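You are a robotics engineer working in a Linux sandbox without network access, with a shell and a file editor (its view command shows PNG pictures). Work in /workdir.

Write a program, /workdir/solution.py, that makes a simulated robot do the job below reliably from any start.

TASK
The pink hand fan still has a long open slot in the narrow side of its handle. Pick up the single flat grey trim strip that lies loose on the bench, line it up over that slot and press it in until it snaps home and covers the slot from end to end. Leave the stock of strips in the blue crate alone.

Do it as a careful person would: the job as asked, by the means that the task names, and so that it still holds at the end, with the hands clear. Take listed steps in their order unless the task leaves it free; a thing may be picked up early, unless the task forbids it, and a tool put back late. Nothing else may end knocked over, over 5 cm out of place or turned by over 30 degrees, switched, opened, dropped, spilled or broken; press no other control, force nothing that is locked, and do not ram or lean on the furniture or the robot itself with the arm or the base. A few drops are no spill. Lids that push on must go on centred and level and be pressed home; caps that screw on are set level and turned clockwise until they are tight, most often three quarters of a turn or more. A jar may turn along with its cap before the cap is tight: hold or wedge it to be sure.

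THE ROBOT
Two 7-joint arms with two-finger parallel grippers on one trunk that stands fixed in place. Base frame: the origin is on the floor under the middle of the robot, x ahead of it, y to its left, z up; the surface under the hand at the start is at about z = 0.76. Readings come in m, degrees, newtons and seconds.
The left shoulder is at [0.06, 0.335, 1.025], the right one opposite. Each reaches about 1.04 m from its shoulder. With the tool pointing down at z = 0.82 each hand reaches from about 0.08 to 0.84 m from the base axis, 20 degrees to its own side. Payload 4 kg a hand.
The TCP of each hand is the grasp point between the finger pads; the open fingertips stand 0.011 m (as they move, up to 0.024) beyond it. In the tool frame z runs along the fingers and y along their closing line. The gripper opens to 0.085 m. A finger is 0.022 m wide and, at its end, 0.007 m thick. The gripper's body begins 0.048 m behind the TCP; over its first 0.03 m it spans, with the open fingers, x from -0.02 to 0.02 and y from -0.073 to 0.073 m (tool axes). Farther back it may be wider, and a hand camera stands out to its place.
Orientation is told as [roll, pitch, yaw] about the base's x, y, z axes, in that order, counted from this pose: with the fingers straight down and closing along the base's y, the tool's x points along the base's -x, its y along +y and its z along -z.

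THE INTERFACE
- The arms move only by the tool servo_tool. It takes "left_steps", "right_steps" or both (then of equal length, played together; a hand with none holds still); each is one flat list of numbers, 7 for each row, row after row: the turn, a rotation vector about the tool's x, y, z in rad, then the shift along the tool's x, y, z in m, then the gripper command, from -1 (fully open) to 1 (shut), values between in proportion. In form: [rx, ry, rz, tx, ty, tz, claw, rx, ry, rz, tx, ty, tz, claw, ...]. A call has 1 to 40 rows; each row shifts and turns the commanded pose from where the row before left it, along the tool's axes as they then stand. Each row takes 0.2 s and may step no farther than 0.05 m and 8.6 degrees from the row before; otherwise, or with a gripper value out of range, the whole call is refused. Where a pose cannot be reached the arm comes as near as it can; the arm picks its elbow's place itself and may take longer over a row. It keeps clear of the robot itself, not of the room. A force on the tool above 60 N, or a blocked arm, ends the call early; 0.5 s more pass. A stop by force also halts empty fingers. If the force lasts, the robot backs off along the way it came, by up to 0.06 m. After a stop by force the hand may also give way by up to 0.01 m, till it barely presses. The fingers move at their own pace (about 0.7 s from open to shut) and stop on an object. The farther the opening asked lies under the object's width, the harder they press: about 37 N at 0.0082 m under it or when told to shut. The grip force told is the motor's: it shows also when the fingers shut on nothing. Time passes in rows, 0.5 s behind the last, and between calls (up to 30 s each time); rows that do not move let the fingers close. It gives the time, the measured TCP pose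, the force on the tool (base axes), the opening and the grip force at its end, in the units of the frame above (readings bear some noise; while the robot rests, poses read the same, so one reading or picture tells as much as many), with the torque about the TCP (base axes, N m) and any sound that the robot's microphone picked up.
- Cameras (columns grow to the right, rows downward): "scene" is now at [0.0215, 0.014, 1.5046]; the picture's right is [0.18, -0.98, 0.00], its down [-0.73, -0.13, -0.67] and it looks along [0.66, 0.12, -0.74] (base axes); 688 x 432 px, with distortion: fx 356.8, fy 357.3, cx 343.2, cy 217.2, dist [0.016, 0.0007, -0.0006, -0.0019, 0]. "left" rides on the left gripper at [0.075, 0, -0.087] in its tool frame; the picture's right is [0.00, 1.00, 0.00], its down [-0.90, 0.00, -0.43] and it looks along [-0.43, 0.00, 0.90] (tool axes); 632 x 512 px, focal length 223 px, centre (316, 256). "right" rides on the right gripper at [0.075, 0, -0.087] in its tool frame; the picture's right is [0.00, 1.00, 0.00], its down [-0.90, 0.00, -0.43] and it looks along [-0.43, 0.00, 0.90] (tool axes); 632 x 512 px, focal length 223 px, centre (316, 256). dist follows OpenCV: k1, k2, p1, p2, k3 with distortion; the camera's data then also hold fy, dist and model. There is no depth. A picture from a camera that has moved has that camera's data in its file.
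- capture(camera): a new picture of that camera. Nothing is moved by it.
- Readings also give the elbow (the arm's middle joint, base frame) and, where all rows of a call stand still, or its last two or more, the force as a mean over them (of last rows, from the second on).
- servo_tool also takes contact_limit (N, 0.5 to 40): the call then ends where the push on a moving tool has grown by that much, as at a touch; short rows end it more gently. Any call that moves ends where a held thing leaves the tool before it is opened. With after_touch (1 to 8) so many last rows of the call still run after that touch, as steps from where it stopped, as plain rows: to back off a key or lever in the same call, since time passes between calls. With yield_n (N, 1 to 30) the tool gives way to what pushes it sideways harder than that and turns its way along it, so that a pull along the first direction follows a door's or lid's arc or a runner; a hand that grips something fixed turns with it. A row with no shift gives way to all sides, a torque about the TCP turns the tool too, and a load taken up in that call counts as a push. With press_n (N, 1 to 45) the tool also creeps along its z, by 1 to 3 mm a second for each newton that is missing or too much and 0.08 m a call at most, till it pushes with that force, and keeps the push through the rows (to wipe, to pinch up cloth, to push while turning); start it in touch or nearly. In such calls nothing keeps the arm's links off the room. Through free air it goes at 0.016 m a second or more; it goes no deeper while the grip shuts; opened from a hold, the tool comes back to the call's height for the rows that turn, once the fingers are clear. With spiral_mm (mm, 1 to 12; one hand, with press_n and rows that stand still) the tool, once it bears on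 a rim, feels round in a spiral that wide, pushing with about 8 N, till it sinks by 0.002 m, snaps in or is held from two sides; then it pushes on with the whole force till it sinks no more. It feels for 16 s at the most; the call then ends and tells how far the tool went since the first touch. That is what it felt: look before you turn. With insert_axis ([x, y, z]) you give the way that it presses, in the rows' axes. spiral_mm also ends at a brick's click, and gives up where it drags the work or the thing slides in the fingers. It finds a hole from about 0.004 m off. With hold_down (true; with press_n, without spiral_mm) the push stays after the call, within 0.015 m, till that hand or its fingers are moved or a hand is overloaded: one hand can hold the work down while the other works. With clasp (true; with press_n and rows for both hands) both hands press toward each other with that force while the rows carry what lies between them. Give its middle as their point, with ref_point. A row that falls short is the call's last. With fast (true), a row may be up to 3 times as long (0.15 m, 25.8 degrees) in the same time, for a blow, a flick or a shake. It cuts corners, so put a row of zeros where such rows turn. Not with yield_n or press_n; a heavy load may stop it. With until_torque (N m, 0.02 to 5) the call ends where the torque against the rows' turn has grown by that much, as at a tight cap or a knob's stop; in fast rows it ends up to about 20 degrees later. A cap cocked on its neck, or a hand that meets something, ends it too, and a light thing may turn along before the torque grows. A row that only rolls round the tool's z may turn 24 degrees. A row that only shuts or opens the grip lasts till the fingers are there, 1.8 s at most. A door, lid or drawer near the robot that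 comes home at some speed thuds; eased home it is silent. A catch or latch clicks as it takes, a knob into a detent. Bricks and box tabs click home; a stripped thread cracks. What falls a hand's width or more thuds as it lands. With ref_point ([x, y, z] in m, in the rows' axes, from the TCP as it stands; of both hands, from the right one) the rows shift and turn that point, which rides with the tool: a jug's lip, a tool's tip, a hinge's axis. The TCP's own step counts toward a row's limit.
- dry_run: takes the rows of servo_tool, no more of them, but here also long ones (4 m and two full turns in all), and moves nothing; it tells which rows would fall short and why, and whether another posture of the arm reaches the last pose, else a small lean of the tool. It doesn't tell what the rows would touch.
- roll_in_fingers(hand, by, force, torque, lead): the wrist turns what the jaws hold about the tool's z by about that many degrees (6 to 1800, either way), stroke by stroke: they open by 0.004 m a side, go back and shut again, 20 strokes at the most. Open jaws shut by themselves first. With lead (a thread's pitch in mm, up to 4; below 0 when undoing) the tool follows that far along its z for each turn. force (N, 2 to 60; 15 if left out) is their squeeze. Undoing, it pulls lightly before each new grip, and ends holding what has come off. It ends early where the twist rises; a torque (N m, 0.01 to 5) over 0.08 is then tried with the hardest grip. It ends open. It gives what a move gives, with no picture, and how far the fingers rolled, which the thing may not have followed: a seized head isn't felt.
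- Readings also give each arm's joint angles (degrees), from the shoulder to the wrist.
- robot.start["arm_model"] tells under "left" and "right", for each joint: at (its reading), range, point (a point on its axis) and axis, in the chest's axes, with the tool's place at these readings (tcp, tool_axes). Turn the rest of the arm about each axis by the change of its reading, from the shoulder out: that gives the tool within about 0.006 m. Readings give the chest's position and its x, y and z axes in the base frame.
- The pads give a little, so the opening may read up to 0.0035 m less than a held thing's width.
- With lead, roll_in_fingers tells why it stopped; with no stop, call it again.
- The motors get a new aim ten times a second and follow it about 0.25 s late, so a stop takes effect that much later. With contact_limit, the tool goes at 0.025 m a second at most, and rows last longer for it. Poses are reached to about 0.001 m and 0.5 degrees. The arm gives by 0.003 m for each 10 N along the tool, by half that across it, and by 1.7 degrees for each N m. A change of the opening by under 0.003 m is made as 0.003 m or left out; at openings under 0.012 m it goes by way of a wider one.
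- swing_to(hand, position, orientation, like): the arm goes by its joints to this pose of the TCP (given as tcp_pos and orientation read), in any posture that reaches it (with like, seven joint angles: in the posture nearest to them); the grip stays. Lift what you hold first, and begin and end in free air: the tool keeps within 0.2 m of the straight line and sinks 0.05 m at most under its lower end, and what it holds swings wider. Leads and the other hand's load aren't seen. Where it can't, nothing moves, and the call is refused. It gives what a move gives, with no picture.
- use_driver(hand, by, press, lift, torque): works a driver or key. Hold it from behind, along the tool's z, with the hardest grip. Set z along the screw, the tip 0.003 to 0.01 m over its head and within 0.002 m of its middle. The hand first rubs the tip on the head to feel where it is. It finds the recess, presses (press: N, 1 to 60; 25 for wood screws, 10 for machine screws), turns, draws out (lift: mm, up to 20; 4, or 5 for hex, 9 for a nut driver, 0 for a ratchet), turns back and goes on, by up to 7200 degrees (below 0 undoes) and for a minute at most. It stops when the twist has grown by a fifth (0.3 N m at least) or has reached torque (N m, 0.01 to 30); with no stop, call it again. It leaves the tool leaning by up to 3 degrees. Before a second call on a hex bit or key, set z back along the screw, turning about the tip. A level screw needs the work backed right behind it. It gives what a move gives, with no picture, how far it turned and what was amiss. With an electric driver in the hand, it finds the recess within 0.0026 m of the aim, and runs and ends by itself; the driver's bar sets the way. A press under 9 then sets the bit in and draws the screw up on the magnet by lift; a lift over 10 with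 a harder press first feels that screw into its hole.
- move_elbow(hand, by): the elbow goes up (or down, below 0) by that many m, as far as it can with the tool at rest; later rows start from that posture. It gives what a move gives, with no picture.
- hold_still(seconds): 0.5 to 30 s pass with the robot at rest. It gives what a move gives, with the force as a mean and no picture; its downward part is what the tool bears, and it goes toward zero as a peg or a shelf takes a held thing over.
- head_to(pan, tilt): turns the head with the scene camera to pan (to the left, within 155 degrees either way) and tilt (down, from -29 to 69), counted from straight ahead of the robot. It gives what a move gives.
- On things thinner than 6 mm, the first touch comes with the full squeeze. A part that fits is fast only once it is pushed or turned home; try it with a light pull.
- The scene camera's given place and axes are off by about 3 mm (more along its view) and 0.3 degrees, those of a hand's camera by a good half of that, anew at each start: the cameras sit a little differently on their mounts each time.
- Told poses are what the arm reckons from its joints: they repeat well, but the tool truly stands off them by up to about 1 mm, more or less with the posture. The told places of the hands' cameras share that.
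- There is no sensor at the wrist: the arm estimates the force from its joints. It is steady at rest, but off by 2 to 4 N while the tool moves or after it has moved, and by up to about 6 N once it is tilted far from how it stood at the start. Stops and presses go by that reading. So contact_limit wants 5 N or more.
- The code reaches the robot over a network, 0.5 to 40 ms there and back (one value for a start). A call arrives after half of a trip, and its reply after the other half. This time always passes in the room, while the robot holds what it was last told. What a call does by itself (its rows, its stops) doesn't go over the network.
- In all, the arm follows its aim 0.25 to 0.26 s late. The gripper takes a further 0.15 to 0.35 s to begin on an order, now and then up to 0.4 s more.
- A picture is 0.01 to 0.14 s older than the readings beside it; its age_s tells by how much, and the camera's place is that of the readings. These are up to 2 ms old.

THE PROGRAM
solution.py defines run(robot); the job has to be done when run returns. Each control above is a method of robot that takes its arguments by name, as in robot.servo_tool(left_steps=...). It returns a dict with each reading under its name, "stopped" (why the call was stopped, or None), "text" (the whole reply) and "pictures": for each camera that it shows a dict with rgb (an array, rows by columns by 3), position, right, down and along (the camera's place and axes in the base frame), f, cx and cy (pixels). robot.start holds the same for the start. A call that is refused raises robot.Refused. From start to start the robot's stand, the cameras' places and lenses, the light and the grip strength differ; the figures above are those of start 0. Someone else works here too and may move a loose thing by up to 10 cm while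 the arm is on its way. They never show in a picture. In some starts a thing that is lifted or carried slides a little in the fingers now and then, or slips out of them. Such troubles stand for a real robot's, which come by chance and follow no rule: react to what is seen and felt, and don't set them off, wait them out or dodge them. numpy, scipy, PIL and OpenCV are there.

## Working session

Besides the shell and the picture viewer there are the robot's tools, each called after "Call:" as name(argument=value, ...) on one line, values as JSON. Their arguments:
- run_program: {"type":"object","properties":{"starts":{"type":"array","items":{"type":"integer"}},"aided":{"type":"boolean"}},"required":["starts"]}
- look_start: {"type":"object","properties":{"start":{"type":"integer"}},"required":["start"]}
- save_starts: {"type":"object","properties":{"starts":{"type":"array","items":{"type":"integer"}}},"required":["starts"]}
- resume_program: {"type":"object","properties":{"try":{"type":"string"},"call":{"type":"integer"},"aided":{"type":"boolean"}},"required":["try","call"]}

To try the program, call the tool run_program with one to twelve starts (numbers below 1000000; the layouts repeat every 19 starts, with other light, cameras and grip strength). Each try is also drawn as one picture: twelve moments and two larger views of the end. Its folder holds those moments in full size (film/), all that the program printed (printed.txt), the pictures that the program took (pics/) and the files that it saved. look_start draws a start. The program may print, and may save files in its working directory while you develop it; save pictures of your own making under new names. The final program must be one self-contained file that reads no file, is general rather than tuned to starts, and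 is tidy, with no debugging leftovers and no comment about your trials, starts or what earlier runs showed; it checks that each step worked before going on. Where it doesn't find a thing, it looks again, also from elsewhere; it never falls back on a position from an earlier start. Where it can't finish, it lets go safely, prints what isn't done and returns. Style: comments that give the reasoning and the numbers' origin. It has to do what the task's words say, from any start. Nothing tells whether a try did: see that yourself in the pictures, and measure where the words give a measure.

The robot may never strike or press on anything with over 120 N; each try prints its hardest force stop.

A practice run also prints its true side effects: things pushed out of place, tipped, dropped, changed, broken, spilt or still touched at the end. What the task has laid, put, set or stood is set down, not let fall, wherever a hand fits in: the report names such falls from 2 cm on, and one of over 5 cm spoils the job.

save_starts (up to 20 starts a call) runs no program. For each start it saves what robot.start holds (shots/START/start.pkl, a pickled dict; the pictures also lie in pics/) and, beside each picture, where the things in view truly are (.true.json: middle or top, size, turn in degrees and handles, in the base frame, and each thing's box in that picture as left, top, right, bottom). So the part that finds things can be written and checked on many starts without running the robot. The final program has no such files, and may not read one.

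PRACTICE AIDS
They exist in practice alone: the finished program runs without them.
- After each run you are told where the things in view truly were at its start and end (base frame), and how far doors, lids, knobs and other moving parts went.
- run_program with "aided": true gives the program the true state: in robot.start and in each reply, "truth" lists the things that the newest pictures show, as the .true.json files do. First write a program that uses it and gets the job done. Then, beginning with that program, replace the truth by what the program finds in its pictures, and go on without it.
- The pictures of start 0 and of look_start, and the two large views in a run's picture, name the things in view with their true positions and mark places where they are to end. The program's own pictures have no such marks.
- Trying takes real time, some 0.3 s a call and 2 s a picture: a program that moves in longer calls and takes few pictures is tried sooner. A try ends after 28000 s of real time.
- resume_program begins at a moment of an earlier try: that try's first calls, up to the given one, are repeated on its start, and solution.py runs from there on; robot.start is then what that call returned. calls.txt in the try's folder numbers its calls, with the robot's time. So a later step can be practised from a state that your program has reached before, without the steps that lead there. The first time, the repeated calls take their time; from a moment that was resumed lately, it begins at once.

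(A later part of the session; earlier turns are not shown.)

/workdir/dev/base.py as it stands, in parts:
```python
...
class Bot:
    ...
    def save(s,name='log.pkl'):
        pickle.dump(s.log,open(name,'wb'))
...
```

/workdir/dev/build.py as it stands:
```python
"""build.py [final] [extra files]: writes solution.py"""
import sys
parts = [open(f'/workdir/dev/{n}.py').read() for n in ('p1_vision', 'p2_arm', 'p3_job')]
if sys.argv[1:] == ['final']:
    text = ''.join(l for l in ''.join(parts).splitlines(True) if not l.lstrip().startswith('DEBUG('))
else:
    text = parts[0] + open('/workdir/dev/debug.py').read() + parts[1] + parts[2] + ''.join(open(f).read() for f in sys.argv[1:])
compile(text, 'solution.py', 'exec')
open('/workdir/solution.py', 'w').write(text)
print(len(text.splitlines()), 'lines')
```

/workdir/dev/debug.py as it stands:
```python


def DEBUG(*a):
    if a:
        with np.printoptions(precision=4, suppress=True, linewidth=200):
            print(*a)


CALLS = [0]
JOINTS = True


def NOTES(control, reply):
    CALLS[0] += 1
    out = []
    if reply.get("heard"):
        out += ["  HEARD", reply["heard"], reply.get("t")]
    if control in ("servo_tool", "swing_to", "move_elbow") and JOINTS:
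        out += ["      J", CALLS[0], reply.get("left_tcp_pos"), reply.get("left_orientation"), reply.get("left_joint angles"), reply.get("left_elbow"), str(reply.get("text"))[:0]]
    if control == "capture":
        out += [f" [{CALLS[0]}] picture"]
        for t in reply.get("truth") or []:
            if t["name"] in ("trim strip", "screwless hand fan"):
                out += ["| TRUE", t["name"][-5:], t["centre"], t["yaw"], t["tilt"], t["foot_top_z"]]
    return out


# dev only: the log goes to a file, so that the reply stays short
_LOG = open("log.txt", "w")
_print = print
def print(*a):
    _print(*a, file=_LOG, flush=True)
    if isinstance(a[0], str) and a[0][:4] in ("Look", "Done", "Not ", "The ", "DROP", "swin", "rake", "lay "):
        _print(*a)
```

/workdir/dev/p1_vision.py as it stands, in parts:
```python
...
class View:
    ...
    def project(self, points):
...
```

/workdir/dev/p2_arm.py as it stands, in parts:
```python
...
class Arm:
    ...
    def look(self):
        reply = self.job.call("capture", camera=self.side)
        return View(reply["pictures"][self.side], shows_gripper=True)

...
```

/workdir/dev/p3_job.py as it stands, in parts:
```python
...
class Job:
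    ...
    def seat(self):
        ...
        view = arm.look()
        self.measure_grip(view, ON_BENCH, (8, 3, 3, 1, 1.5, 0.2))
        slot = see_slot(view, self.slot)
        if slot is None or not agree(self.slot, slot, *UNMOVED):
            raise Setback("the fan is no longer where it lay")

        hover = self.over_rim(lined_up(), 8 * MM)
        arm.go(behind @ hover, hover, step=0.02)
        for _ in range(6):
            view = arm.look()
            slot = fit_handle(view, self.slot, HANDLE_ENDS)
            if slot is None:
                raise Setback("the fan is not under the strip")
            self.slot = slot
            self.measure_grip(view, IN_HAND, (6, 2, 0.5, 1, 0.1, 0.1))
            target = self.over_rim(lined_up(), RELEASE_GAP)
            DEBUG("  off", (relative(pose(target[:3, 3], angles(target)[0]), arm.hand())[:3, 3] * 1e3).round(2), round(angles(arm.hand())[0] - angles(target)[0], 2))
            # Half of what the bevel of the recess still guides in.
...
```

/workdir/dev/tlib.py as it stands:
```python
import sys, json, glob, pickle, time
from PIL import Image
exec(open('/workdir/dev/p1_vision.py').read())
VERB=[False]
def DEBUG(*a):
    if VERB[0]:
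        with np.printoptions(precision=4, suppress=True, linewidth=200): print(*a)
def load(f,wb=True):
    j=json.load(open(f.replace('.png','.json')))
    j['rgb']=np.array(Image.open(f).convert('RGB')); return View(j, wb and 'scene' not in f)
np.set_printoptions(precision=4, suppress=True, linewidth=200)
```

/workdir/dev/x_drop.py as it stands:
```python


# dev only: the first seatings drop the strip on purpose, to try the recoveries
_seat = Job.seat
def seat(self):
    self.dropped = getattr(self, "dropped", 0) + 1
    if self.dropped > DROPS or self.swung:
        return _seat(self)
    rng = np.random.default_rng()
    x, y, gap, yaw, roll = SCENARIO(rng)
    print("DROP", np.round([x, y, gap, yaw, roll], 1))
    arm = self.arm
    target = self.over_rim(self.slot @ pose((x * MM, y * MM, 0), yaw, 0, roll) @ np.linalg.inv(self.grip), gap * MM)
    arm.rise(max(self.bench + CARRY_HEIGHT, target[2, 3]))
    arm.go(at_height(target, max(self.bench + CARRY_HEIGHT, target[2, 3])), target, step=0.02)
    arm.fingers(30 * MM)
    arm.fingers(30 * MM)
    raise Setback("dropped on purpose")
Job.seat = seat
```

```bash
cd /workdir && grep -n "" runs/040_start33/log.txt | tail -90 | grep -v "fit \|fan?" | cut -c1-200; echo; grep -n "" runs/040_start34/log.txt | tail -62 | grep -v "fit \|fan?" | cut -c1-200 | head -40
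```

```text
154:      J 74 [0.7484, -0.0717, 0.8373] [0.2, 33.8, 161.8] [36.6, 57.7, 7.6, 62.0, 5.0, 27.9, -19.9] [0.349, 0.1221, 1.249] 
155: [75] picture | TRUE d fan [0.763, -0.079, 0.783] -18.0 3 [0.76, 0.806] | TRUE strip [0.75, -0.074, 0.812] -18.0 2 [0.809, 0.815]
158:  grip [-0.4124  0.3784 -3.9113] [-0.6285 30.7541 -0.0037]
159:  off [-1.65  0.5   5.05] 0.56
160:      J 76 [0.7495, -0.0731, 0.8337] [-0.3, 33.8, 161.4] [37.1, 58.3, 8.1, 61.4, 5.2, 28.1, -20.2] [0.3489, 0.1181, 1.245] 
161:  landed [-0.16 -0.3   1.45] 0.16
162:      J 77 [0.7494, -0.0728, 0.8322] [0.0, 34.4, 161.1] [36.7, 58.1, 7.6, 62.6, 5.2, 26.3, -19.7] [0.35, 0.121, 1.2471] 
163:  landed [-0.08 -0.19 -0.01] -0.14
164: [78] picture | TRUE d fan [0.763, -0.079, 0.783] -18.0 3 [0.76, 0.806] | TRUE strip [0.752, -0.075, 0.807] -19.0 3 [0.804, 0.81]
167:  grip [-0.5523  0.4711 -3.5073] [ 0.0796 30.7573 -0.0086]
168:  off [-0.81 -0.13  0.  ] -1.11
169:      J 79 [0.7507, -0.0734, 0.8326] [-0.2, 33.9, 162.4] [37.5, 58.6, 8.8, 61.1, 5.0, 28.2, -21.3] [0.349, 0.115, 1.2432] 
170:  landed [ 0.39 -0.12  0.36] 0.19
171: [80] picture | TRUE d fan [0.763, -0.079, 0.783] -18.0 3 [0.76, 0.806] | TRUE strip [0.753, -0.075, 0.807] -17.0 2 [0.804, 0.81]
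174:  grip [-0.1106  0.0069 -4.1169] [-0.6585 30.7795 -0.0063]
175:  off [-0.12  0.19  0.34] 0.97
176:      J 81 [0.7506, -0.073, 0.8319] [-0.2, 33.9, 161.4] [36.8, 58.5, 7.9, 61.4, 5.1, 27.7, -20.0] [0.3511, 0.119, 1.2442] 
177:  landed [-0.34  0.46 -0.36] -0.03
178:      J 82 [0.751, -0.0737, 0.8316] [-0.2, 33.9, 161.4] [36.9, 58.6, 7.9, 61.2, 5.1, 27.9, -20.0] [0.351, 0.1178, 1.2429] 
179:  landed [ 0.26 -0.07 -0.66] -0.03
180:      J 83 [0.7507, -0.0733, 0.8331] [0.3, 34.0, 161.2] [36.3, 58.2, 7.1, 61.7, 5.0, 27.2, -19.1] [0.3521, 0.1231, 1.246] 
181:  landed [-0.1  -0.01  0.85] -0.23
182:      J 84 [0.7508, -0.0736, 0.8322] [-0.2, 33.9, 161.4] [36.9, 58.5, 7.9, 61.2, 5.1, 27.9, -20.0] [0.35, 0.1181, 1.244] 
183:  landed [ 0.04 -0.04 -0.06] -0.03
184: [85] picture | TRUE d fan [0.763, -0.079, 0.783] -18.0 3 [0.76, 0.806] | TRUE strip [0.753, -0.076, 0.807] -18.0 2 [0.804, 0.81]
187:  grip [ 0.0838  0.8396 -3.8738] [-0.0946 30.7911 -0.0056]
188:  off [ 0.14 -0.46 -0.07] -0.57
189:      J 86 [0.7509, -0.0727, 0.8323] [0.3, 34.0, 162.2] [36.9, 58.4, 8.0, 61.6, 4.8, 27.4, -20.4] [0.3499, 0.119, 1.245] 
190:  landed [0.   0.28 0.03] 0.23
191: [87] picture | TRUE d fan [0.763, -0.079, 0.783] -18.0 3 [0.76, 0.806] | TRUE strip [0.753, -0.075, 0.807] -18.0 3 [0.804, 0.81]
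194:  grip [-0.6362  0.5376 -3.5682] [-0.8297 30.7921 -0.005 ]
195:  off [0.37 0.17 0.07] 0.95
196:      J 88 [0.7498, -0.0728, 0.8321] [-0.1, 33.9, 161.1] [36.6, 58.3, 7.6, 61.8, 5.1, 27.4, -19.5] [0.351, 0.12, 1.2449] 
197:  landed [-0.68 -0.19 -0.13] -0.15
198:      J 89 [0.7505, -0.0728, 0.8324] [-0.1, 33.9, 161.1] [36.6, 58.4, 7.5, 61.5, 5.1, 27.6, -19.5] [0.3509, 0.1212, 1.2449] 
199:  landed [-0.02  0.03  0.17] -0.15
200: [90] picture | TRUE d fan [0.763, -0.079, 0.783] -18.0 3 [0.76, 0.806] | TRUE strip [0.753, -0.075, 0.807] -19.0 2 [0.805, 0.81]
203:  grip [-1.0053  0.274  -4.0572] [-0.889  30.8071 -0.0059]
204:  off [0.34 0.4  0.19] -0.1
205:      J 91 [0.7507, -0.0727, 0.8321] [-0.1, 33.9, 161.1] [36.6, 58.4, 7.5, 61.5, 5.1, 27.6, -19.5] [0.352, 0.1209, 1.244] 
206:      J 92 [0.7506, -0.0726, 0.8446] [-0.1, 33.9, 161.1] [36.5, 57.4, 7.4, 61.2, 5.1, 28.8, -19.2] [0.3489, 0.1231, 1.2508] 
207:      J 93 [0.7506, -0.0726, 0.8446] [-0.1, 33.9, 161.1] [36.5, 57.4, 7.4, 61.2, 5.1, 28.8, -19.2] [0.3489, 0.1231, 1.2508] 
208: [94] picture | TRUE d fan [0.763, -0.079, 0.783] -18.0 3 [0.76, 0.806] | TRUE strip [0.752, -0.075, 0.802] -18.0 3 [0.799, 0.806]
212:    cutout [143.  -1.]
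213:  covers (array([-0.6 , -0.22,  1.35]), array([-0.27,  0.09, -0.  ]))
214:      J 95 [0.7506, -0.0726, 0.8446] [-0.1, 33.9, 161.1] [36.5, 57.4, 7.4, 61.2, 5.1, 28.8, -19.2] [0.3489, 0.1231, 1.2508] 
215:      J 96 [0.7513, -0.0736, 0.8305] [-0.1, 33.9, 161.1] [36.6, 58.7, 7.5, 61.3, 5.0, 27.6, -19.5] [0.3522, 0.1202, 1.243] 
216:  stopped: stopped in row 20 (left hand): the force on the tool changed by as much as was asked; the commanded  [ 0.7553 -0.0749  0.8044]
217:      J 97 [0.7515, -0.0736, 0.8305] [-0.1, 33.9, 161.1] [36.6, 58.7, 7.5, 61.3, 5.0, 27.6, -19.5] [0.3522, 0.1202, 1.243] 
218:  stopped: stopped in row 6 (left hand): the force on the tool changed by as much as was asked; the commanded p [ 0.7555 -0.0749  0.8044]
219:  press [1.  0.7 2.2] [ 0.7555 -0.0749  0.8044] 43.6
220:      J 98 [0.7517, -0.0738, 0.8302] [-0.1, 34.1, 161.2] [36.6, 58.7, 7.6, 61.4, 5.0, 27.2, -19.5] [0.3522, 0.1202, 1.243] 
221:  press [-0.5  1.7  6.1] [ 0.7558 -0.0752  0.8042] 43.3
222:      J 99 [0.7517, -0.0737, 0.83] [0.1, 34.4, 161.2] [36.6, 58.6, 7.7, 61.9, 5.1, 26.5, -19.6] [0.3522, 0.1202, 1.243] 
223:  press [-0.4  1.5  9.5] [ 0.7559 -0.0752  0.804 ] 43.2
224:      J 100 [0.7518, -0.0734, 0.8298] [0.2, 34.6, 161.2] [36.6, 58.5, 7.7, 62.2, 5.1, 26.0, -19.6] [0.352, 0.12, 1.2439] 
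225:  press [-1.6  1.6 13.1] [ 0.7561 -0.075   0.8038] 43.0
226:      J 101 [0.7519, -0.0734, 0.8296] [0.2, 34.7, 161.2] [36.6, 58.5, 7.7, 62.3, 5.1, 25.8, -19.7] [0.352, 0.12, 1.2439] 
227:  press [-3.4  2.7 16.3] [ 0.7562 -0.075   0.8036] 42.8
228:      J 102 [0.7519, -0.0734, 0.8295] [0.2, 35.0, 161.3] [36.7, 58.5, 7.8, 62.7, 5.1, 25.3, -19.8] [0.3509, 0.1201, 1.2442] 
229:  press [-4.1  4.  20. ] [ 0.7564 -0.075   0.8035] 42.7
230:  HEARD snap 173.0       J 103 [0.7514, -0.0731, 0.8284] [0.3, 35.2, 161.3] [36.7, 58.4, 7.8, 63.1, 5.1, 24.7, -19.8] [0.3509, 0.1201, 1.2442] 
231:  press [-4.9  3.4 23.4] [ 0.7559 -0.0748  0.8024] 41.6
232:      J 104 [0.7523, -0.0735, 0.8462] [-0.1, 33.9, 161.1] [36.4, 57.5, 7.3, 60.6, 5.0, 29.3, -19.1] [0.3491, 0.1229, 1.2498] 
233:      J 105 [0.7522, -0.0733, 0.8457] [-0.1, 33.9, 161.1] [36.4, 57.6, 7.3, 60.5, 5.0, 29.4, -19.1] [0.3491, 0.1229, 1.2498] 
234: [106] picture | TRUE d fan [0.763, -0.079, 0.783] -18.0 3 [0.76, 0.806] | TRUE strip [0.752, -0.075, 0.801] -18.0 3 [0.798, 0.805]
238:    cutout [127.  -2.]
239:  covers (array([-0.36, -0.07,  0.07]), array([-0.29,  0.15, -0.01]))
240:Done: the strip has snapped home and covers the slot.
241:      J 107 [0.3943, 0.4088, 1.053] [-0.3, 0.2, 80.1] [-31.7, 6.2, -20.0, 99.1, 1.8, 74.8, 111.2] [0.094, 0.358, 1.443] 

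54: [27] picture | TRUE d fan [0.763, -0.079, 0.783] -18.0 3 [0.76, 0.806] | TRUE strip [0.752, -0.076, 0.807] -18.0 2 [0.805, 0.81]
57:  grip [1.3552 1.1029 1.5196] [ 0.229  30.8893  0.013 ]
58:  off [-0.2  -1.18  0.45] -0.19
59:      J 28 [0.7505, -0.0746, 0.8322] [0.1, 34.2, 162.7] [40.8, 58.9, 16.3, 61.7, -7.4, 27.7, -13.5] [0.3371, 0.098, 1.2401] 
60:  landed [ 0.07 -0.57  0.36] 0.41
61:      J 29 [0.7501, -0.0744, 0.8321] [0.1, 34.2, 162.1] [40.5, 58.8, 15.8, 62.0, -7.3, 27.3, -12.8] [0.3381, 0.0999, 1.241] 
62:  landed [-0.37 -0.55  0.26] -0.19
63:      J 30 [0.7507, -0.0737, 0.8316] [0.1, 34.2, 162.1] [40.4, 58.8, 15.7, 61.9, -7.3, 27.3, -12.7] [0.3381, 0.0999, 1.241] 
64:  landed [-0.01  0.3  -0.24] -0.19
65: [31] picture | TRUE d fan [0.763, -0.079, 0.783] -18.0 3 [0.76, 0.806] | TRUE strip [0.753, -0.075, 0.807] -18.0 2 [0.804, 0.809]
68:  grip [1.0367 0.3484 1.7671] [ 0.2984 30.9011  0.0155]
69:  off [ 0.22  1.18 -0.22] -0.37
70:      J 32 [0.7496, -0.0752, 0.8308] [-0.5, 34.0, 162.3] [41.3, 59.1, 16.7, 61.4, -7.1, 28.0, -13.8] [0.3359, 0.095, 1.2391] 
71:  landed [-0.47 -0.32 -1.04] -0.17
72:      J 33 [0.7503, -0.0745, 0.8319] [0.1, 34.2, 162.6] [40.8, 58.9, 16.2, 61.8, -7.3, 27.5, -13.5] [0.3373, 0.098, 1.24] 
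73:  landed [0.08 0.33 0.08] 0.13
74: [34] picture | TRUE d fan [0.763, -0.079, 0.783] -18.0 3 [0.76, 0.806] | TRUE strip [0.753, -0.075, 0.807] -18.0 2 [0.804, 0.809]
77:  grip [1.6371 0.6786 0.7541] [ 0.0586 30.9288  0.0168]
78:  off [-0.79 -0.07  0.04] 0.49
79:      J 35 [0.7502, -0.0745, 0.8322] [0.1, 34.2, 162.6] [40.8, 58.9, 16.2, 61.8, -7.3, 27.6, -13.5] [0.337, 0.098, 1.2411] 
80:      J 36 [0.7507, -0.0742, 0.8445] [0.1, 34.2, 162.6] [40.8, 58.0, 16.3, 61.3, -7.1, 29.0, -13.4] [0.3352, 0.101, 1.2459] 
81:      J 37 [0.7506, -0.0751, 0.8446] [0.1, 34.2, 162.6] [40.9, 58.1, 16.3, 61.1, -7.1, 29.1, -13.5] [0.335, 0.0998, 1.2459] 
82: [38] picture | TRUE d fan [0.763, -0.079, 0.783] -18.0 3 [0.76, 0.806] | TRUE strip [0.752, -0.075, 0.802] -18.0 3 [0.799, 0.806]
86:    cutout [115.   0.]
87:  covers (array([-0.32, -0.01,  0.58]), array([-0.  ,  0.08,  0.01]))
88:      J 39 [0.7506, -0.0751, 0.8447] [0.1, 34.2, 162.6] [40.9, 58.1, 16.3, 61.1, -7.1, 29.1, -13.5] [0.335, 0.0998, 1.2459] 
89:      J 40 [0.7508, -0.0751, 0.8301] [0.1, 34.2, 162.6] [40.8, 59.2, 16.2, 61.4, -7.2, 27.6, -13.6] [0.3379, 0.0979, 1.239] 
90:  stopped: stopped in row 20 (left hand): the force on the tool changed by as much as was asked; the commanded  [ 0.755  -0.0765  0.8041]
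91:      J 41 [0.7508, -0.0752, 0.8301] [0.1, 34.2, 162.6] [40.8, 59.2, 16.1, 61.4, -7.2, 27.6, -13.7] [0.3379, 0.0979, 1.239] 
92:  stopped: stopped in row 6 (left hand): the force on the tool changed by as much as was asked; the commanded p [ 0.755  -0.0766  0.8041]
93:  press [0.9 0.6 2.2] [ 0.755  -0.0766  0.8041] 43.7
94:      J 42 [0.7511, -0.0753, 0.8299] [0.1, 34.3, 162.7] [40.8, 59.2, 16.2, 61.6, -7.2, 27.3, -13.7] [0.3379, 0.097, 1.2378] 
95:  press [-0.6  1.6  6.2] [ 0.7553 -0.0767  0.8039] 43.5
96:      J 43 [0.7512, -0.0753, 0.8297] [0.2, 34.5, 162.7] [40.7, 59.2, 16.0, 61.9, -7.2, 26.8, -13.6] [0.338, 0.0981, 1.2391] 
97:  press [-2.2  2.  10.1] [ 0.7555 -0.0767  0.8037] 43.4
98:      J 44 [0.7512, -0.0751, 0.8296] [0.3, 34.8, 162.7] [40.8, 59.1, 16.1, 62.2, -7.2, 26.3, -13.7] [0.338, 0.0981, 1.2391] 
99:  press [-2.7  2.9 13.6] [ 0.7556 -0.0766  0.8036] 43.3
100:      J 45 [0.7513, -0.075, 0.8294] [0.4, 35.0, 162.7] [40.8, 59.1, 16.0, 62.5, -7.2, 25.8, -13.6] [0.338, 0.0981, 1.2391] 
101:  press [-3.9  3.1 17.6] [ 0.7558 -0.0766  0.8034] 43.1
102:      J 46 [0.7512, -0.0749, 0.8293] [0.5, 35.3, 162.8] [40.8, 59.0, 15.9, 63.0, -7.2, 25.1, -13.6] [0.3372, 0.0979, 1.24] 
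```

```bash
cd /workdir && python3 - <<'EOF'
p='dev/p3_job.py'; t=open(p).read()
assert t.count("        for _ in range(6):\n            view = arm.look()")==1
t=t.replace("        for _ in range(6):\n            view = arm.look()","        for _ in range(10):\n            view = arm.look()")
open(p,'w').write(t)
EOF
cat dev/s_butt.py dev/s_line.py; cat > dev/s_mix.py <<'EOF'
DROPS = 3
def SCENARIO(rng):
    k = rng.integers(3)
    if k == 0:
        return rng.uniform(-25, 14), rng.uniform(-5, 5), rng.uniform(5, 9), rng.normal(0, 8), rng.uniform(-8, 8)
    if k == 1:
        return rng.uniform(-110, -45), rng.uniform(-8, 8), rng.uniform(8, 22), rng.normal(0, 8), rng.uniform(-15, 15)
    return rng.uniform(-25, -3), rng.uniform(-1, 1), rng.uniform(3, 8), rng.normal(0, 1), rng.uniform(-4, 4)
EOF
python3 dev/build.py dev/x_drop.py dev/s_mix.py
```

```text
DROPS = 3
def SCENARIO(rng):
    return rng.uniform(-85, -40), rng.uniform(-4, 4), rng.uniform(7, 10), rng.normal(0, 3), rng.uniform(-10, 10)
DROPS = 2
def SCENARIO(rng):
    return rng.choice([rng.uniform(-14, -4), rng.uniform(4, 16)]), rng.uniform(-0.7, 0.7), rng.uniform(3, 6), rng.normal(0, 0.5), rng.uniform(-2, 2)
1123 lines
```

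Call:
run_program(starts=[26,27,29,31,32,36,37,34], aided=true)

```text
start 26: the program ran to its end; ended at 101 s after 63 calls; force stops 0; side effects: none; picture: runs/041_start26/film.png
truly, at the start (base frame, m): screwless hand fan middle [0.713, -0.079, 0.783], turned -18.0 degrees; trim strip middle [0.62, 0.05, 0.761], turned -90.0 degrees; charging cable middle [0.714, -0.17, 0.763]
truly, at the end (base frame, m): screwless hand fan middle [0.713, -0.077, 0.783], turned -19.0 degrees; driver bit middle [0.653, -0.511, 0.777], turned to -0.0 degrees (shut 0.0, open 360.0); small screw middle [0.658, -0.357, 0.761], turned 30.0 degrees
truly, parts that move: driver bit turns from 0 (shut) to 360 (open) degrees: -0 at the start, -0 to -0 on the way, -0 at the end; fan head turns from 0 (shut) to 80 (open) degrees: 0 at the start, 0 to 0 on the way, 0 at the end; fan button slides from 0 (shut) to 1 (open) mm: -0 at the start, -0 to -0 on the way, -0 at the end
DROP [-9.   0.6  5.5 -0.6  0.1]
Looking again: dropped on purpose
Done: the strip has snapped home and covers the slot.

start 27: the program ran to its end; ended at 176 s after 106 calls; force stops 0; side effects: none; picture: runs/041_start27/film.png
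truly, at the start (base frame, m): screwless hand fan middle [0.763, -0.078, 0.783], turned -18.0 degrees; charging cable middle [0.764, -0.17, 0.763]; trim strip middle [0.67, 0.05, 0.761], turned -90.0 degrees; red work block middle [0.8, -0.3, 0.775], turned -87.0 degrees; fan head middle [0.847, -0.106, 0.788], turned to 0.0 degrees (shut 0.0, open 80.0); small screwdriver middle [0.841, -0.374, 0.764], turned -78.0 degrees; charging plug middle [0.86, -0.171, 0.765], turned -91.0 degrees; driver bit middle [0.703, -0.511, 0.777], turned to -0.0 degrees (shut 0.0, open 360.0)
truly, at the end (base frame, m): screwless hand fan middle [0.763, -0.079, 0.783], turned -18.0 degrees; driver bit middle [0.703, -0.511, 0.777], turned to -0.0 degrees (shut 0.0, open 360.0)
truly, parts that move: fan head turns from 0 (shut) to 80 (open) degrees: 0 at the start, 0 to 0 on the way, 0 at the end; driver bit turns from 0 (shut) to 360 (open) degrees: -0 at the start, -0 to -0 on the way, -0 at the end; fan button slides from 0 (shut) to 1 (open) mm: -0 at the start, -0 to -0 on the way, -0 at the end
DROP [-12.    0.7   4.1   3.1   0.3]
Looking again: dropped on purpose
DROP [-90.7   0.8  12.9  10.   -5.7]
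Looking again: dropped on purpose
DROP [-92.3  -6.4  20.8   0.4  -1.5]
Looking again: dropped on purpose
Done: the strip has snapped home and covers the slot.

start 29: the program ran to its end; ended at 103 s after 56 calls; force stops 0; side effects: none; picture: runs/041_start29/film.png
truly, at the start (base frame, m): screwless hand fan middle [0.713, -0.078, 0.783], turned -18.0 degrees; trim strip middle [0.62, 0.05, 0.761], turned -90.0 degrees; charging cable middle [0.714, -0.17, 0.763]; red work block middle [0.75, -0.3, 0.775], turned -87.0 degrees; driver bit middle [0.653, -0.511, 0.777], turned to -0.0 degrees (shut 0.0, open 360.0); small screwdriver middle [0.791, -0.374, 0.764], turned -78.0 degrees; fan head middle [0.797, -0.106, 0.788], turned to 0.0 degrees (shut 0.0, open 80.0); charging plug middle [0.81, -0.171, 0.765], turned -91.0 degrees
truly, at the end (base frame, m): screwless hand fan middle [0.713, -0.078, 0.783], turned -18.0 degrees; driver bit middle [0.653, -0.511, 0.777], turned to -0.0 degrees (shut 0.0, open 360.0)
truly, parts that move: driver bit turns from 0 (shut) to 360 (open) degrees: -0 at the start, -0 to -0 on the way, -0 at the end; fan head turns from 0 (shut) to 80 (open) degrees: 0 at the start, 0 to 0 on the way, 0 at the end; fan button slides from 0 (shut) to 1 (open) mm: -0 at the start, -0 to -0 on the way, -0 at the end
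DROP [-14.7  -0.4   3.5   0.    0.4]
Looking again: dropped on purpose
Done: the strip has snapped home and covers the slot.

start 31: the program ran to its end; ended at 433 s after 131 calls; force stops 0; side effects: none; picture: runs/041_start31/film.png
truly, at the start (base frame, m): screwless hand fan middle [0.813, -0.079, 0.783], turned -18.0 degrees; trim strip middle [0.72, 0.05, 0.761], turned -90.0 degrees
truly, at the end (base frame, m): screwless hand fan middle [0.813, -0.079, 0.783], turned -18.0 degrees
truly, parts that move: fan head turns from 0 (shut) to 80 (open) degrees: 0 at the start, 0 to 0 on the way, 0 at the end; fan button slides from 0 (shut) to 1 (open) mm: -0 at the start, -0 to -0 on the way, -0 at the end; driver bit turns from 0 (shut) to 360 (open) degrees: -0 at the start, -0 to -0 on the way, -0 at the end
DROP [-53.9   0.2  21.   -0.9 -11.2]
Looking again: dropped on purpose
Looking again: the strip is no longer where it lay
rake [ 0.     -0.022  -0.0226] [ 0. 32.  0.]
Looking again: the fingers felt nothing where they should have touched
Not done: the strip is not pressed into the slot, because the strip is nowhere to be seen

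start 32: the program ran to its end; ended at 671 s after 317 calls; force stops 0; side effects: none; picture: runs/041_start32/film.png
truly, at the start (base frame, m): screwless hand fan middle [0.713, -0.079, 0.783], turned -18.0 degrees; trim strip middle [0.62, 0.05, 0.761], turned -90.0 degrees; charging cable middle [0.714, -0.17, 0.763]; red work block middle [0.75, -0.3, 0.775], turned -88.0 degrees; fan head middle [0.797, -0.106, 0.788], turned to 0.0 degrees (shut 0.0, open 80.0); charging plug middle [0.81, -0.171, 0.765], turned -91.0 degrees; driver bit middle [0.653, -0.511, 0.777], turned to -0.0 degrees (shut 0.0, open 360.0)
truly, at the end (base frame, m): screwless hand fan middle [0.713, -0.081, 0.783], turned -17.0 degrees; driver bit middle [0.653, -0.511, 0.777], turned to -0.0 degrees (shut 0.0, open 360.0)
truly, parts that move: fan head turns from 0 (shut) to 80 (open) degrees: 0 at the start, 0 to 0 on the way, 0 at the end; driver bit turns from 0 (shut) to 360 (open) degrees: -0 at the start, -0 to -0 on the way, -0 at the end; fan button slides from 0 (shut) to 1 (open) mm: -0 at the start, -0 to -0 on the way, -0 at the end
DROP [-68.6  -6.6  14.7   4.   -5.1]
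Looking again: dropped on purpose
Looking again: the strip is no longer where it lay
Looking again: the strip is no longer where it lay
Looking again: the strip is no longer where it lay
Looking again: the strip is no longer where it lay
rake [ 0.03   -0.022  -0.0039] [-15.3644  32.       0.    ]
lay down False [0.53 0.09 0.77]
DROP [-73.7  -5.6  16.7   8.3   3.6]
Looking again: dropped on purpose
rake [ 0.03   -0.022   0.0011] [-21.9375  32.       0.    ]
lay down False [0.53   0.09   0.7701]
DROP [-21.1  -0.1   6.   -0.2  -3.1]
Looking again: stopped in row 3 (left hand): the held thing left the tool; the commanded pose is now the measured one
lay down True [0.51   0.13   0.7699]
Looking again: stopped in row 6 (left hand): the held thing left the tool; the commanded pose is now the measured one
Looking again: the strip is no longer where it lay
rake [ 0.03   -0.022  -0.0029] [-18.2087  32.       0.    ]
lay down False [0.53 0.09 0.77]
Done: the strip has snapped home and covers the slot.

start 36: the program ran to its end; ended at 509 s after 250 calls; force stops 0; side effects: none; picture: runs/041_start36/film.png
truly, at the start (base frame, m): screwless hand fan middle [0.763, -0.079, 0.783], turned -18.0 degrees; trim strip middle [0.67, 0.05, 0.761], turned -90.0 degrees; driver bit middle [0.703, -0.511, 0.777], turned to -0.0 degrees (shut 0.0, open 360.0); red work block middle [0.8, -0.3, 0.775], turned -88.0 degrees; small screwdriver middle [0.841, -0.375, 0.764], turned -78.0 degrees; charging cable middle [0.764, -0.17, 0.763]; charging plug middle [0.86, -0.171, 0.765], turned -91.0 degrees; fan head middle [0.847, -0.106, 0.788], turned to 0.0 degrees (shut 0.0, open 80.0); electric screwdriver middle [0.714, -0.648, 0.779], turned -85.0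 degrees; start lever middle [0.743, -0.647, 0.779], turned to -0.0 degrees (shut 0.0, open 6.0)
truly, at the end (base frame, m): screwless hand fan middle [0.764, -0.078, 0.783], turned -18.0 degrees; driver bit middle [0.703, -0.511, 0.777], turned to -0.0 degrees (shut 0.0, open 360.0)
truly, parts that move: driver bit turns from 0 (shut) to 360 (open) degrees: -0 at the start, -0 to -0 on the way, -0 at the end; fan head turns from 0 (shut) to 80 (open) degrees: 0 at the start, 0 to 0 on the way, 0 at the end; start lever turns from 0 (shut) to 6 (open) degrees: -0 at the start, -0 to -0 on the way, -0 at the end; fan button slides from 0 (shut) to 1 (open) mm: -0 at the start, -0 to -0 on the way, -0 at the end
DROP [-7.4 -0.   7.6 -1.   0.7]
Looking again: dropped on purpose
Looking again: the strip lies askew on the slot
Looking again: the strip is no longer where it lay
rake [ 0.     -0.022  -0.0212] [64. 50.  0.]
lay down False [ 0.55   -0.15    0.7704]
DROP [12.2 -0.8  8.2 -1.9  3.2]
Looking again: dropped on purpose
DROP [-59.5   2.8   9.1  -2.8   9.5]
Looking again: dropped on purpose
rake [ 0.03   -0.022  -0.0216] [-28.  32.   0.]
lay down True [ 0.55   -0.09    0.7694]
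lay down True [ 0.55   -0.09    0.7695]
Done: the strip has snapped home and covers the slot.

start 37: the program ran to its end; ended at 254 s after 148 calls; force stops 0; side effects: none; picture: runs/041_start37/film.png
truly, at the start (base frame, m): screwless hand fan middle [0.763, -0.079, 0.783], turned -18.0 degrees; trim strip middle [0.67, 0.05, 0.761], turned -90.0 degrees
truly, at the end (base frame, m): screwless hand fan middle [0.763, -0.079, 0.783], turned -18.0 degrees; driver bit middle [0.703, -0.511, 0.777], turned to -0.0 degrees (shut 0.0, open 360.0)
truly, parts that move: driver bit turns from 0 (shut) to 360 (open) degrees: -0 at the start, -0 to -0 on the way, -0 at the end; fan head turns from 0 (shut) to 80 (open) degrees: 0 at the start, 0 to 0 on the way, 0 at the end; fan button slides from 0 (shut) to 1 (open) mm: -0 at the start, -0 to -0 on the way, -0 at the end
DROP [ 2.7 -2.6  6.7 10.1 -4.5]
Looking again: dropped on purpose
DROP [ 5.4 -1.3  8.7 -9.4 -7. ]
Looking again: dropped on purpose
Looking again: the fingers missed the strip
Looking again: stopped in row 3 (left hand): the held thing left the tool; the commanded pose is now the measured one
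DROP [-24.1   0.4   3.2   0.5   1.8]
Looking again: dropped on purpose
Looking again: the fingers missed the strip
Done: the strip has snapped home and covers the slot.

start 34: the program ran to its end; ended at 104 s after 57 calls; force stops 0; side effects: none; picture: runs/041_start34/film.png
truly, at the start (base frame, m): screwless hand fan middle [0.763, -0.079, 0.783], turned -18.0 degrees; trim strip middle [0.67, 0.05, 0.761], turned -90.0 degrees; charging cable middle [0.764, -0.17, 0.763]; red work block middle [0.8, -0.3, 0.775], turned -88.0 degrees; driver bit middle [0.703, -0.511, 0.777], turned to -0.0 degrees (shut 0.0, open 360.0)
truly, at the end (base frame, m): screwless hand fan middle [0.764, -0.079, 0.783], turned -18.0 degrees; driver bit middle [0.703, -0.511, 0.777], turned to -0.0 degrees (shut 0.0, open 360.0); small screw middle [0.708, -0.357, 0.761], turned 30.0 degrees
truly, parts that move: driver bit turns from 0 (shut) to 360 (open) degrees: -0 at the start, -0 to -0 on the way, -0 at the end; fan head turns from 0 (shut) to 80 (open) degrees: 0 at the start, 0 to 0.1 on the way, 0.1 at the end; fan button slides from 0 (shut) to 1 (open) mm: -0 at the start, -0 to -0 on the way, -0 at the end
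DROP [-18.8  -0.1   4.6   0.1   3.7]
Looking again: dropped on purpose
Done: the strip has snapped home and covers the slot.
```

```bash
cd /workdir && grep -v "^      J" runs/041_start31/log.txt | sed -n '/DROP/,$p' | cut -c1-190 | head -150
```

```text
DROP [-53.9   0.2  21.   -0.9 -11.2]
Looking again: dropped on purpose
  unwind [-39.7   7.3 -29.1  98.9   3.3  74.6 109.9] [-33.6   6.8 -22.5  98.3   2.4  75.3 110.7]
 [27] picture | TRUE d fan [0.813, -0.079, 0.783] -18.0 3 [0.76, 0.806] | TRUE strip [0.746, -0.056, 0.796] -20.0 100 [0.758, 0.834]
  fan? 0.84 [ 0.8004 -0.072   0.8024] -19.999999999999993
    fit 120 red 0.87 [-0.01 -0.01 -0.94  0.5   0.    0.   -0.11]
 [29] picture | TRUE d fan [0.813, -0.079, 0.783] -18.0 3 [0.76, 0.806] | TRUE strip [0.746, -0.056, 0.796] -20.0 100 [0.758, 0.834]
  flat? 0.44 [0.728  0.0883 0.762 ] 116.00000000000001
    fit 132 grey 0.67 [-1.24 -0.01  2.86  2.71  0.14  0.03 -1.6 ]
    cutout [ 3. -3.]
  flat? 0.43 [ 0.761  -0.0647  0.762 ] 152.0
    fit 132 grey 0.28 [ 0.3   0.55  7.17 -1.89 -0.06 -0.01 -1.  ]
    cutout [ 2. -4.]
  flat? 0.39 [ 0.9485 -0.0872  0.762 ] 0.0
  on fan? strip_t 0.32 [ 0.8234 -0.09    0.8035] -9.251797945491619
 [31] picture | TRUE d fan [0.813, -0.079, 0.783] -18.0 3 [0.76, 0.806] | TRUE strip [0.746, -0.056, 0.796] -20.0 100 [0.758, 0.834]
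  flat? 0.49 [ 0.7505 -0.0722  0.762 ] 136.0
    fit 132 grey 0.6 [-3.31  2.61 -9.13  0.23  0.06 -0.03 -0.41]
    cutout [-0. 48.]
  flat? 0.46 [ 0.8105 -0.0797  0.762 ] 160.0
    fit 132 grey 0.5 [ 3.13 -0.45  4.8   0.56 -0.03  0.02  1.05]
    cutout [-2. -1.]
  flat? 0.44 [ 0.8525 -0.0977  0.762 ] 156.0
    fit 132 grey 0.2 [ 0.34 -1.81  3.71  3.02 -0.02  0.02  0.39]
    cutout [1. 1.]
 [33] picture | TRUE d fan [0.813, -0.079, 0.783] -18.0 3 [0.76, 0.806] | TRUE strip [0.746, -0.056, 0.796] -20.0 100 [0.758, 0.834]
  flat? 0.52 [0.704  0.0163 0.762 ] 119.99999999999999
    fit 132 grey 0.65 [-0.93 -2.16 -5.94 -1.16  0.08  0.01 -1.56]
    cutout [-0.  1.]
  flat? 0.5 [ 0.8135 -0.0797  0.762 ] 164.0
    fit 132 grey 0.73 [ 6.14  3.27  7.52 -1.52 -0.1  -0.01  0.86]
    cutout [-5.  2.]
  flat? 0.46 [ 0.9485 -0.0722  0.762 ] 0.0
    fit 132 grey 0.35 [ 0.45 -2.14 -6.18 -7.75 -0.13 -0.01 -0.03]
    cutout [-2. -1.]
  on fan? strip_t 0.35 [ 0.7934 -0.061   0.8035] -15.251797945491619
  unsettled? 0.52 (array([0.7035, 0.0053, 0.7812]), np.float64(122.0))
 [35] picture | TRUE d fan [0.813, -0.079, 0.783] -18.0 3 [0.76, 0.806] | TRUE strip [0.746, -0.056, 0.796] -20.0 100 [0.758, 0.834]
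  flat? 0.52 [ 0.8784 -0.2635  0.762 ] 0.0
    fit 132 grey 0.45 [-2.6   2.07  1.36  2.35  0.01 -0.01  0.26]
    cutout [  1. -10.]
  flat? 0.48 [ 0.9294 -0.085   0.762 ] 164.0
    fit 132 grey 0.41 [ -8.01  -0.28 -16.54   0.64   0.33   0.01   0.56]
    cutout [-8. -2.]
  flat? 0.45 [0.7794 0.0725 0.762 ] 119.99999999999999
    fit 132 grey 0.66 [ 0.02 -0.29  2.18 -1.09  0.14  0.03 -1.6 ]
    cutout [1. 1.]
  on fan? strip_t 0.32 [ 0.8144 -0.09    0.8035] -18.25179794549162
  on fan? upright 0.16 [ 0.8114 -0.069   0.8105] -24.251797945491617
 [37] picture | TRUE d fan [0.813, -0.079, 0.783] -18.0 3 [0.76, 0.806] | TRUE strip [0.746, -0.056, 0.796] -20.0 100 [0.758, 0.834]
  flat? 0.48 [ 0.8439 -0.0955  0.762 ] 156.0
    fit 132 grey 0.22 [ 1.58 -3.75  5.64  2.78 -0.03  0.01  0.5 ]
    cutout [ 1. -6.]
  flat? 0.44 [ 0.9999 -0.1375  0.762 ] 0.0
    fit 132 grey 0.87 [-4.68  1.74  2.81 -1.82  0.25  0.1  -1.8 ]
    cutout [-3.  7.]
  flat? 0.43 [ 0.8124 -0.0805  0.762 ] 160.0
    fit 132 grey 0.5 [ 0.88 -0.38  2.74  0.53 -0.    0.02  1.01]
    cutout [-3. -1.]
  on fan? upright 0.28 [ 0.8254 -0.069   0.8105] -18.25179794549162
  on fan? upright 0.2 [ 0.7774 -0.07    0.8105] -21.251797945491617
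 [39] picture | TRUE d fan [0.813, -0.079, 0.783] -18.0 3 [0.76, 0.806] | TRUE strip [0.746, -0.056, 0.796] -20.0 100 [0.758, 0.834]
  flat? 0.51 [ 0.8139 -0.079   0.762 ] 164.0
    fit 132 grey 0.73 [ 7.31  3.68  6.65 -1.5  -0.05 -0.02  1.15]
    cutout [0. 2.]
  flat? 0.45 [0.7464 0.011  0.762 ] 119.99999999999999
    fit 132 grey 0.66 [ 1.32 -0.6   1.73 -0.65  0.14  0.03 -1.59]
    cutout [2. 2.]
  flat? 0.42 [ 0.9369 -0.0715  0.762 ] 168.0
    fit 132 grey 0.29 [ 0.2  -4.69 -7.54  1.78  0.08  0.05 -0.95]
    cutout [8. 1.]
  unsettled? 0.5 (array([ 0.7574, -0.049 ,  0.7743]), np.float64(0.0))
 [43] picture | TRUE d fan [0.813, -0.079, 0.783] -18.0 3 [0.76, 0.806]
 [45] picture | TRUE d fan [0.813, -0.079, 0.783] -18.0 3 [0.76, 0.806]
  flat? 0.46 [0.1925 0.0675 0.762 ] 176.0
    fit 132 grey 0.78 [-5.2   0.19  7.32 -0.43  0.36 -0.06 -1.59]
    cutout [-21.  -2.]
  flat? 0.32 [0.44   0.0945 0.762 ] 91.99999999999999
  flat? 0.3 [0.347 0.258 0.762] 100.0
 [47] picture | TRUE d fan [0.813, -0.079, 0.783] -18.0 3 [0.76, 0.806] | TRUE strip [0.746, -0.056, 0.796] -20.0 100 [0.758, 0.834]
  flat? 0.47 [0.239 0.123 0.762] 176.0
    fit 132 grey 0.79 [-3.96  0.39  5.6  -0.57  0.34 -0.06 -1.59]
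    cutout [-17.  -1.]
  flat? 0.32 [0.3875 0.18   0.762 ] 168.0
  flat? 0.29 [ 0.1775 -0.045   0.762 ] 88.0
 [49] picture | TRUE d fan [0.813, -0.079, 0.783] -18.0 3 [0.76, 0.806]
  flat? 0.49 [0.425  0.0975 0.762 ] 24.000000000000004
    fit 132 grey 0.17 [-6.66  0.85 -1.22 -5.1  -0.01  0.02  0.62]
    cutout [1. 7.]
  flat? 0.4 [0.4085 0.0525 0.762 ] 100.0
  flat? 0.39 [0.4355 0.021  0.762 ] 8.0
  unsettled? 0.47 (array([0.407 , 0.052 , 0.7743]), np.float64(98.00000000000001))
 [53] picture | TRUE d fan [0.813, -0.079, 0.783] -18.0 3 [0.76, 0.806]
 [55] picture | TRUE d fan [0.813, -0.079, 0.783] -18.0 3 [0.76, 0.806]
  flat? 0.49 [0.191  0.0765 0.762 ] 176.0
    fit 132 grey 0.79 [-5.48 -1.37  7.57  1.16  0.38 -0.06 -1.59]
    cutout [-13.   0.]
  flat? 0.34 [0.437 0.105 0.762] 96.00000000000001
  flat? 0.33 [0.341 0.27  0.762] 104.0
 [57] picture | TRUE d fan [0.813, -0.079, 0.783] -18.0 3 [0.76, 0.806]
  flat? 0.49 [0.236  0.1335 0.762 ] 176.0
    fit 132 grey 0.8 [-3.21 -0.5   3.81  0.83  0.32 -0.06 -1.58]
    cutout [-14.   2.]
  flat? 0.33 [0.383  0.1935 0.762 ] 168.0
  flat? 0.29 [ 0.1775 -0.0315  0.762 ] 88.0
 [59] picture | TRUE d fan [0.813, -0.079, 0.783] -18.0 3 [0.76, 0.806]
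  flat? 0.49 [0.4235 0.108  0.762 ] 24.000000000000004
    fit 132 grey 0.15 [-7.41  0.85  1.59 -5.13 -0.    0.02  1.22]
    cutout [-2. -3.]
  flat? 0.41 [0.434  0.0315 0.762 ] 8.0
    fit 132 grey 0.21 [-0.07 -0.73  1.3  -5.27  0.01 -0.    0.18]
    cutout [0. 4.]
  flat? 0.4 [0.4055 0.063  0.762 ] 96.00000000000001
    fit 132 grey 0.32 [ 0.98  0.4  -1.54  1.76 -0.01  0.   -0.25]
    cutout [-12.  -6.]
  unsettled? 0.49 (array([0.224 , 0.136 , 0.7812]), np.float64(0.0))
 [63] picture | TRUE d fan [0.813, -0.079, 0.783] -18.0 3 [0.76, 0.806]
 [65] picture | TRUE d fan [0.813, -0.079, 0.783] -18.0 3 [0.76, 0.806]
  flat? 0.48 [0.1925 0.0645 0.762 ] 176.0
    fit 132 grey 0.79 [-3.1  -0.08  4.63 -2.02  0.32 -0.05 -1.61]
    cutout [-20.  -0.]
  flat? 0.35 [0.4355 0.087  0.762 ] 96.00000000000001
  flat? 0.33 [0.176  0.1965 0.762 ] 88.0
 [67] picture | TRUE d fan [0.813, -0.079, 0.783] -18.0 3 [0.76, 0.806] | TRUE strip [0.746, -0.056, 0.796] -20.0 100 [0.758, 0.834]
  flat? 0.51 [0.2375 0.1155 0.762 ] 172.0
    fit 132 grey 0.8 [-3.27 -0.02  3.63  2.08  0.32 -0.05 -1.58]
    cutout [-25.  -1.]
found flat [0.2407 0.1151 0.7656] [-5.9248 -0.3196  0.0548] slot [ 0.8024 -0.074   0.8015] [-18.2518   3.2001  -0.0273]
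hold right [-0. 32. -0.]
 [70] picture | TRUE d fan [0.813, -0.079, 0.783] -18.0 3 [0.76, 0.806]
  flat? 0.59 [0.3707 0.1551 0.762 ] 12.000000000000002
    fit 132 grey 0.27 [ 1.38 -0.1   2.5   1.87  0.01  0.    0.25]
    cutout [6. 1.]
  flat? 0.55 [0.3797 0.0831 0.762 ] 176.0
    fit 132 grey 0.3 [-0.38 -0.55  3.88  5.85 -0.01  0.01  0.67]
    cutout [-1.  3.]
  flat? 0.5 [0.4022 0.1296 0.762 ] 96.00000000000001
    fit 132 grey 0.44 [-1.61 -0.47 -3.17  1.81 -0.    0.02 -0.43]
    cutout [-1. -1.]
Looking again: the strip is no longer where it lay
  unwind [ 17.4   6.   34.9  99.7  -3.7  75.5 118.1] [-56.7  10.3 -50.7  97.9   8.1  75.5 104.5]
  unwound [-54.8   9.8 -48.4  98.    7.6  75.3 105.1] 208.6 None
 [74] picture | TRUE d fan [0.813, -0.079, 0.783] -18.0 3 [0.76, 0.806] | TRUE strip [0.746, -0.056, 0.796] -20.0 100 [0.758, 0.834]
  fan? 0.84 [ 0.7984 -0.074   0.8024] -19.999999999999993
    fit 120 red 0.91 [ 0.19  0.25 -1.74 -0.39 -0.    0.   -0.22]
 [76] picture | TRUE d fan [0.813, -0.079, 0.783] -18.0 3 [0.76, 0.806]
  flat? 0.59 [0.3662 0.0531 0.762 ] 0.0
    fit 132 grey 0.32 [-2.2  -0.76  4.34  7.22  0.01 -0.01  1.13]
    cutout [0. 0.]
  flat? 0.58 [0.3557 0.1311 0.762 ] 15.999999999999996
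```

View /workdir/runs/041_start31/film.png

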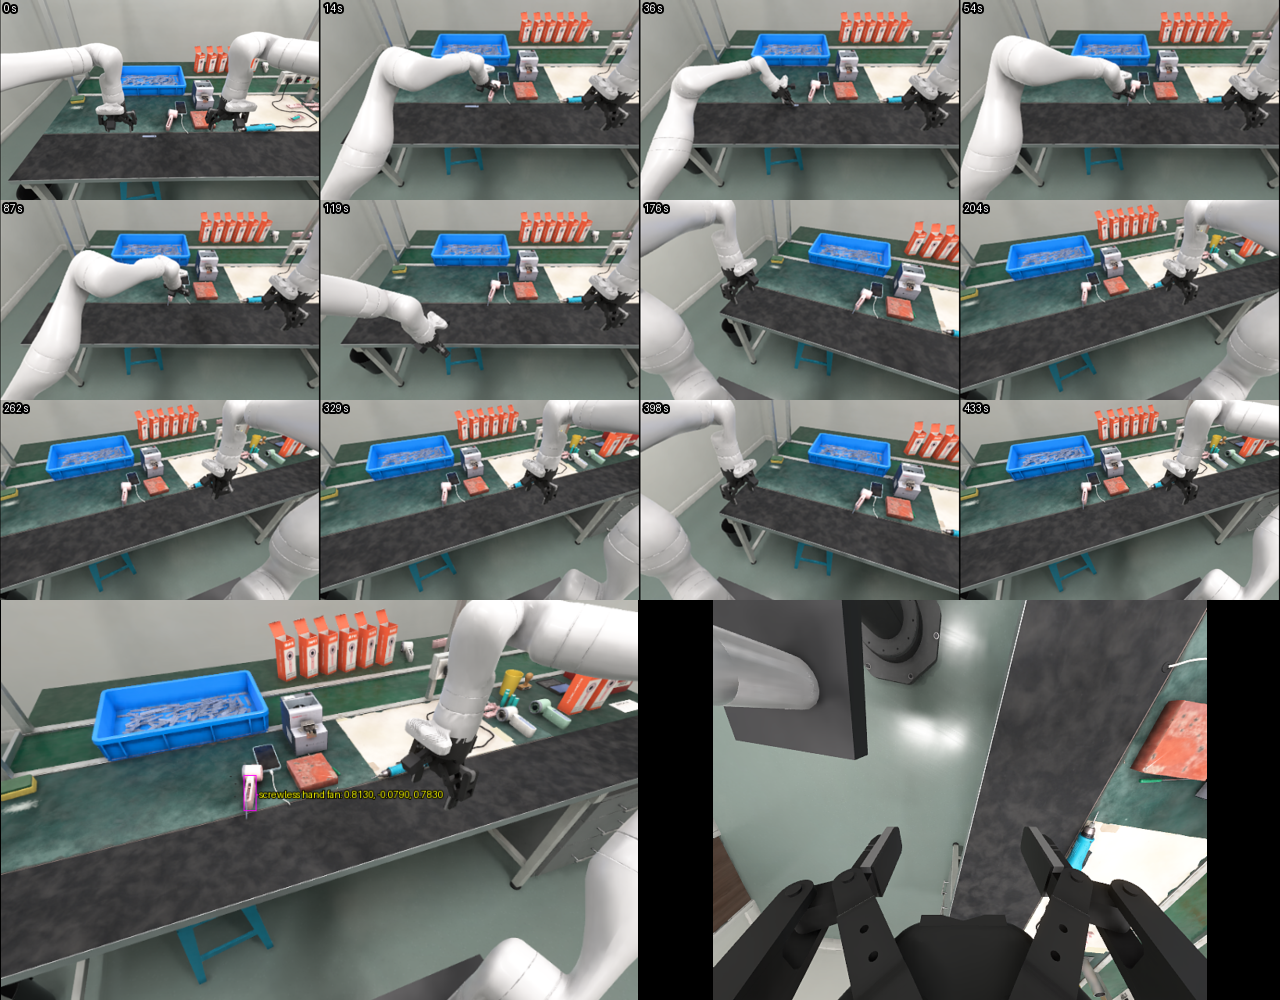

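```bash
cd /workdir && ls runs/041_start31/pics | head -30 && python3 - <<'EOF'
exec(open('/workdir/dev/tlib.py').read())
fs=sorted(glob.glob('/workdir/runs/041_start31/pics/*left.png'))
tiles=[]
for f in fs:
    n=int(f.split('/')[-1][:3])
    if 27<=n<=40:
        v=load(f); p=v.project(np.array([0.76,-0.06,0.79])).astype(int)
        img=np.pad(v.picture['rgb'],((200,200),(200,200),(0,0)))
        c=img[p[1]+200-90:p[1]+200+90,p[0]+200-90:p[0]+200+90]
        tiles.append(cv2.resize(c,None,fx=2.5,fy=2.5,interpolation=cv2.INTER_CUBIC)); print(f,v.position)
while len(tiles)<8: tiles.append(0*tiles[0])
Image.fromarray(np.vstack([np.hstack(tiles[:4]),np.hstack(tiles[4:8])])).save('/workdir/dev/steep.png')
EOF
```

```text
000_left.json
000_left.png
000_right.json
000_right.png
000_scene.json
000_scene.png
005_scene.json
005_scene.png
008_left.json
008_left.png
010_left.json
010_left.png
013_left.json
013_left.png
016_left.json
016_left.png
035_left.json
035_left.png
038_left.json
038_left.png
040_left.json
040_left.png
043_left.json
043_left.png
046_left.json
046_left.png
048_left.json
048_left.png
051_left.json
051_left.png
/workdir/runs/041_start31/pics/035_left.png [ 0.7634 -0.0497  0.9982]
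/workdir/runs/041_start31/pics/038_left.png [ 0.7086 -0.0364  0.9962]
/workdir/runs/041_start31/pics/040_left.png [0.7429 0.027  0.9983]
```

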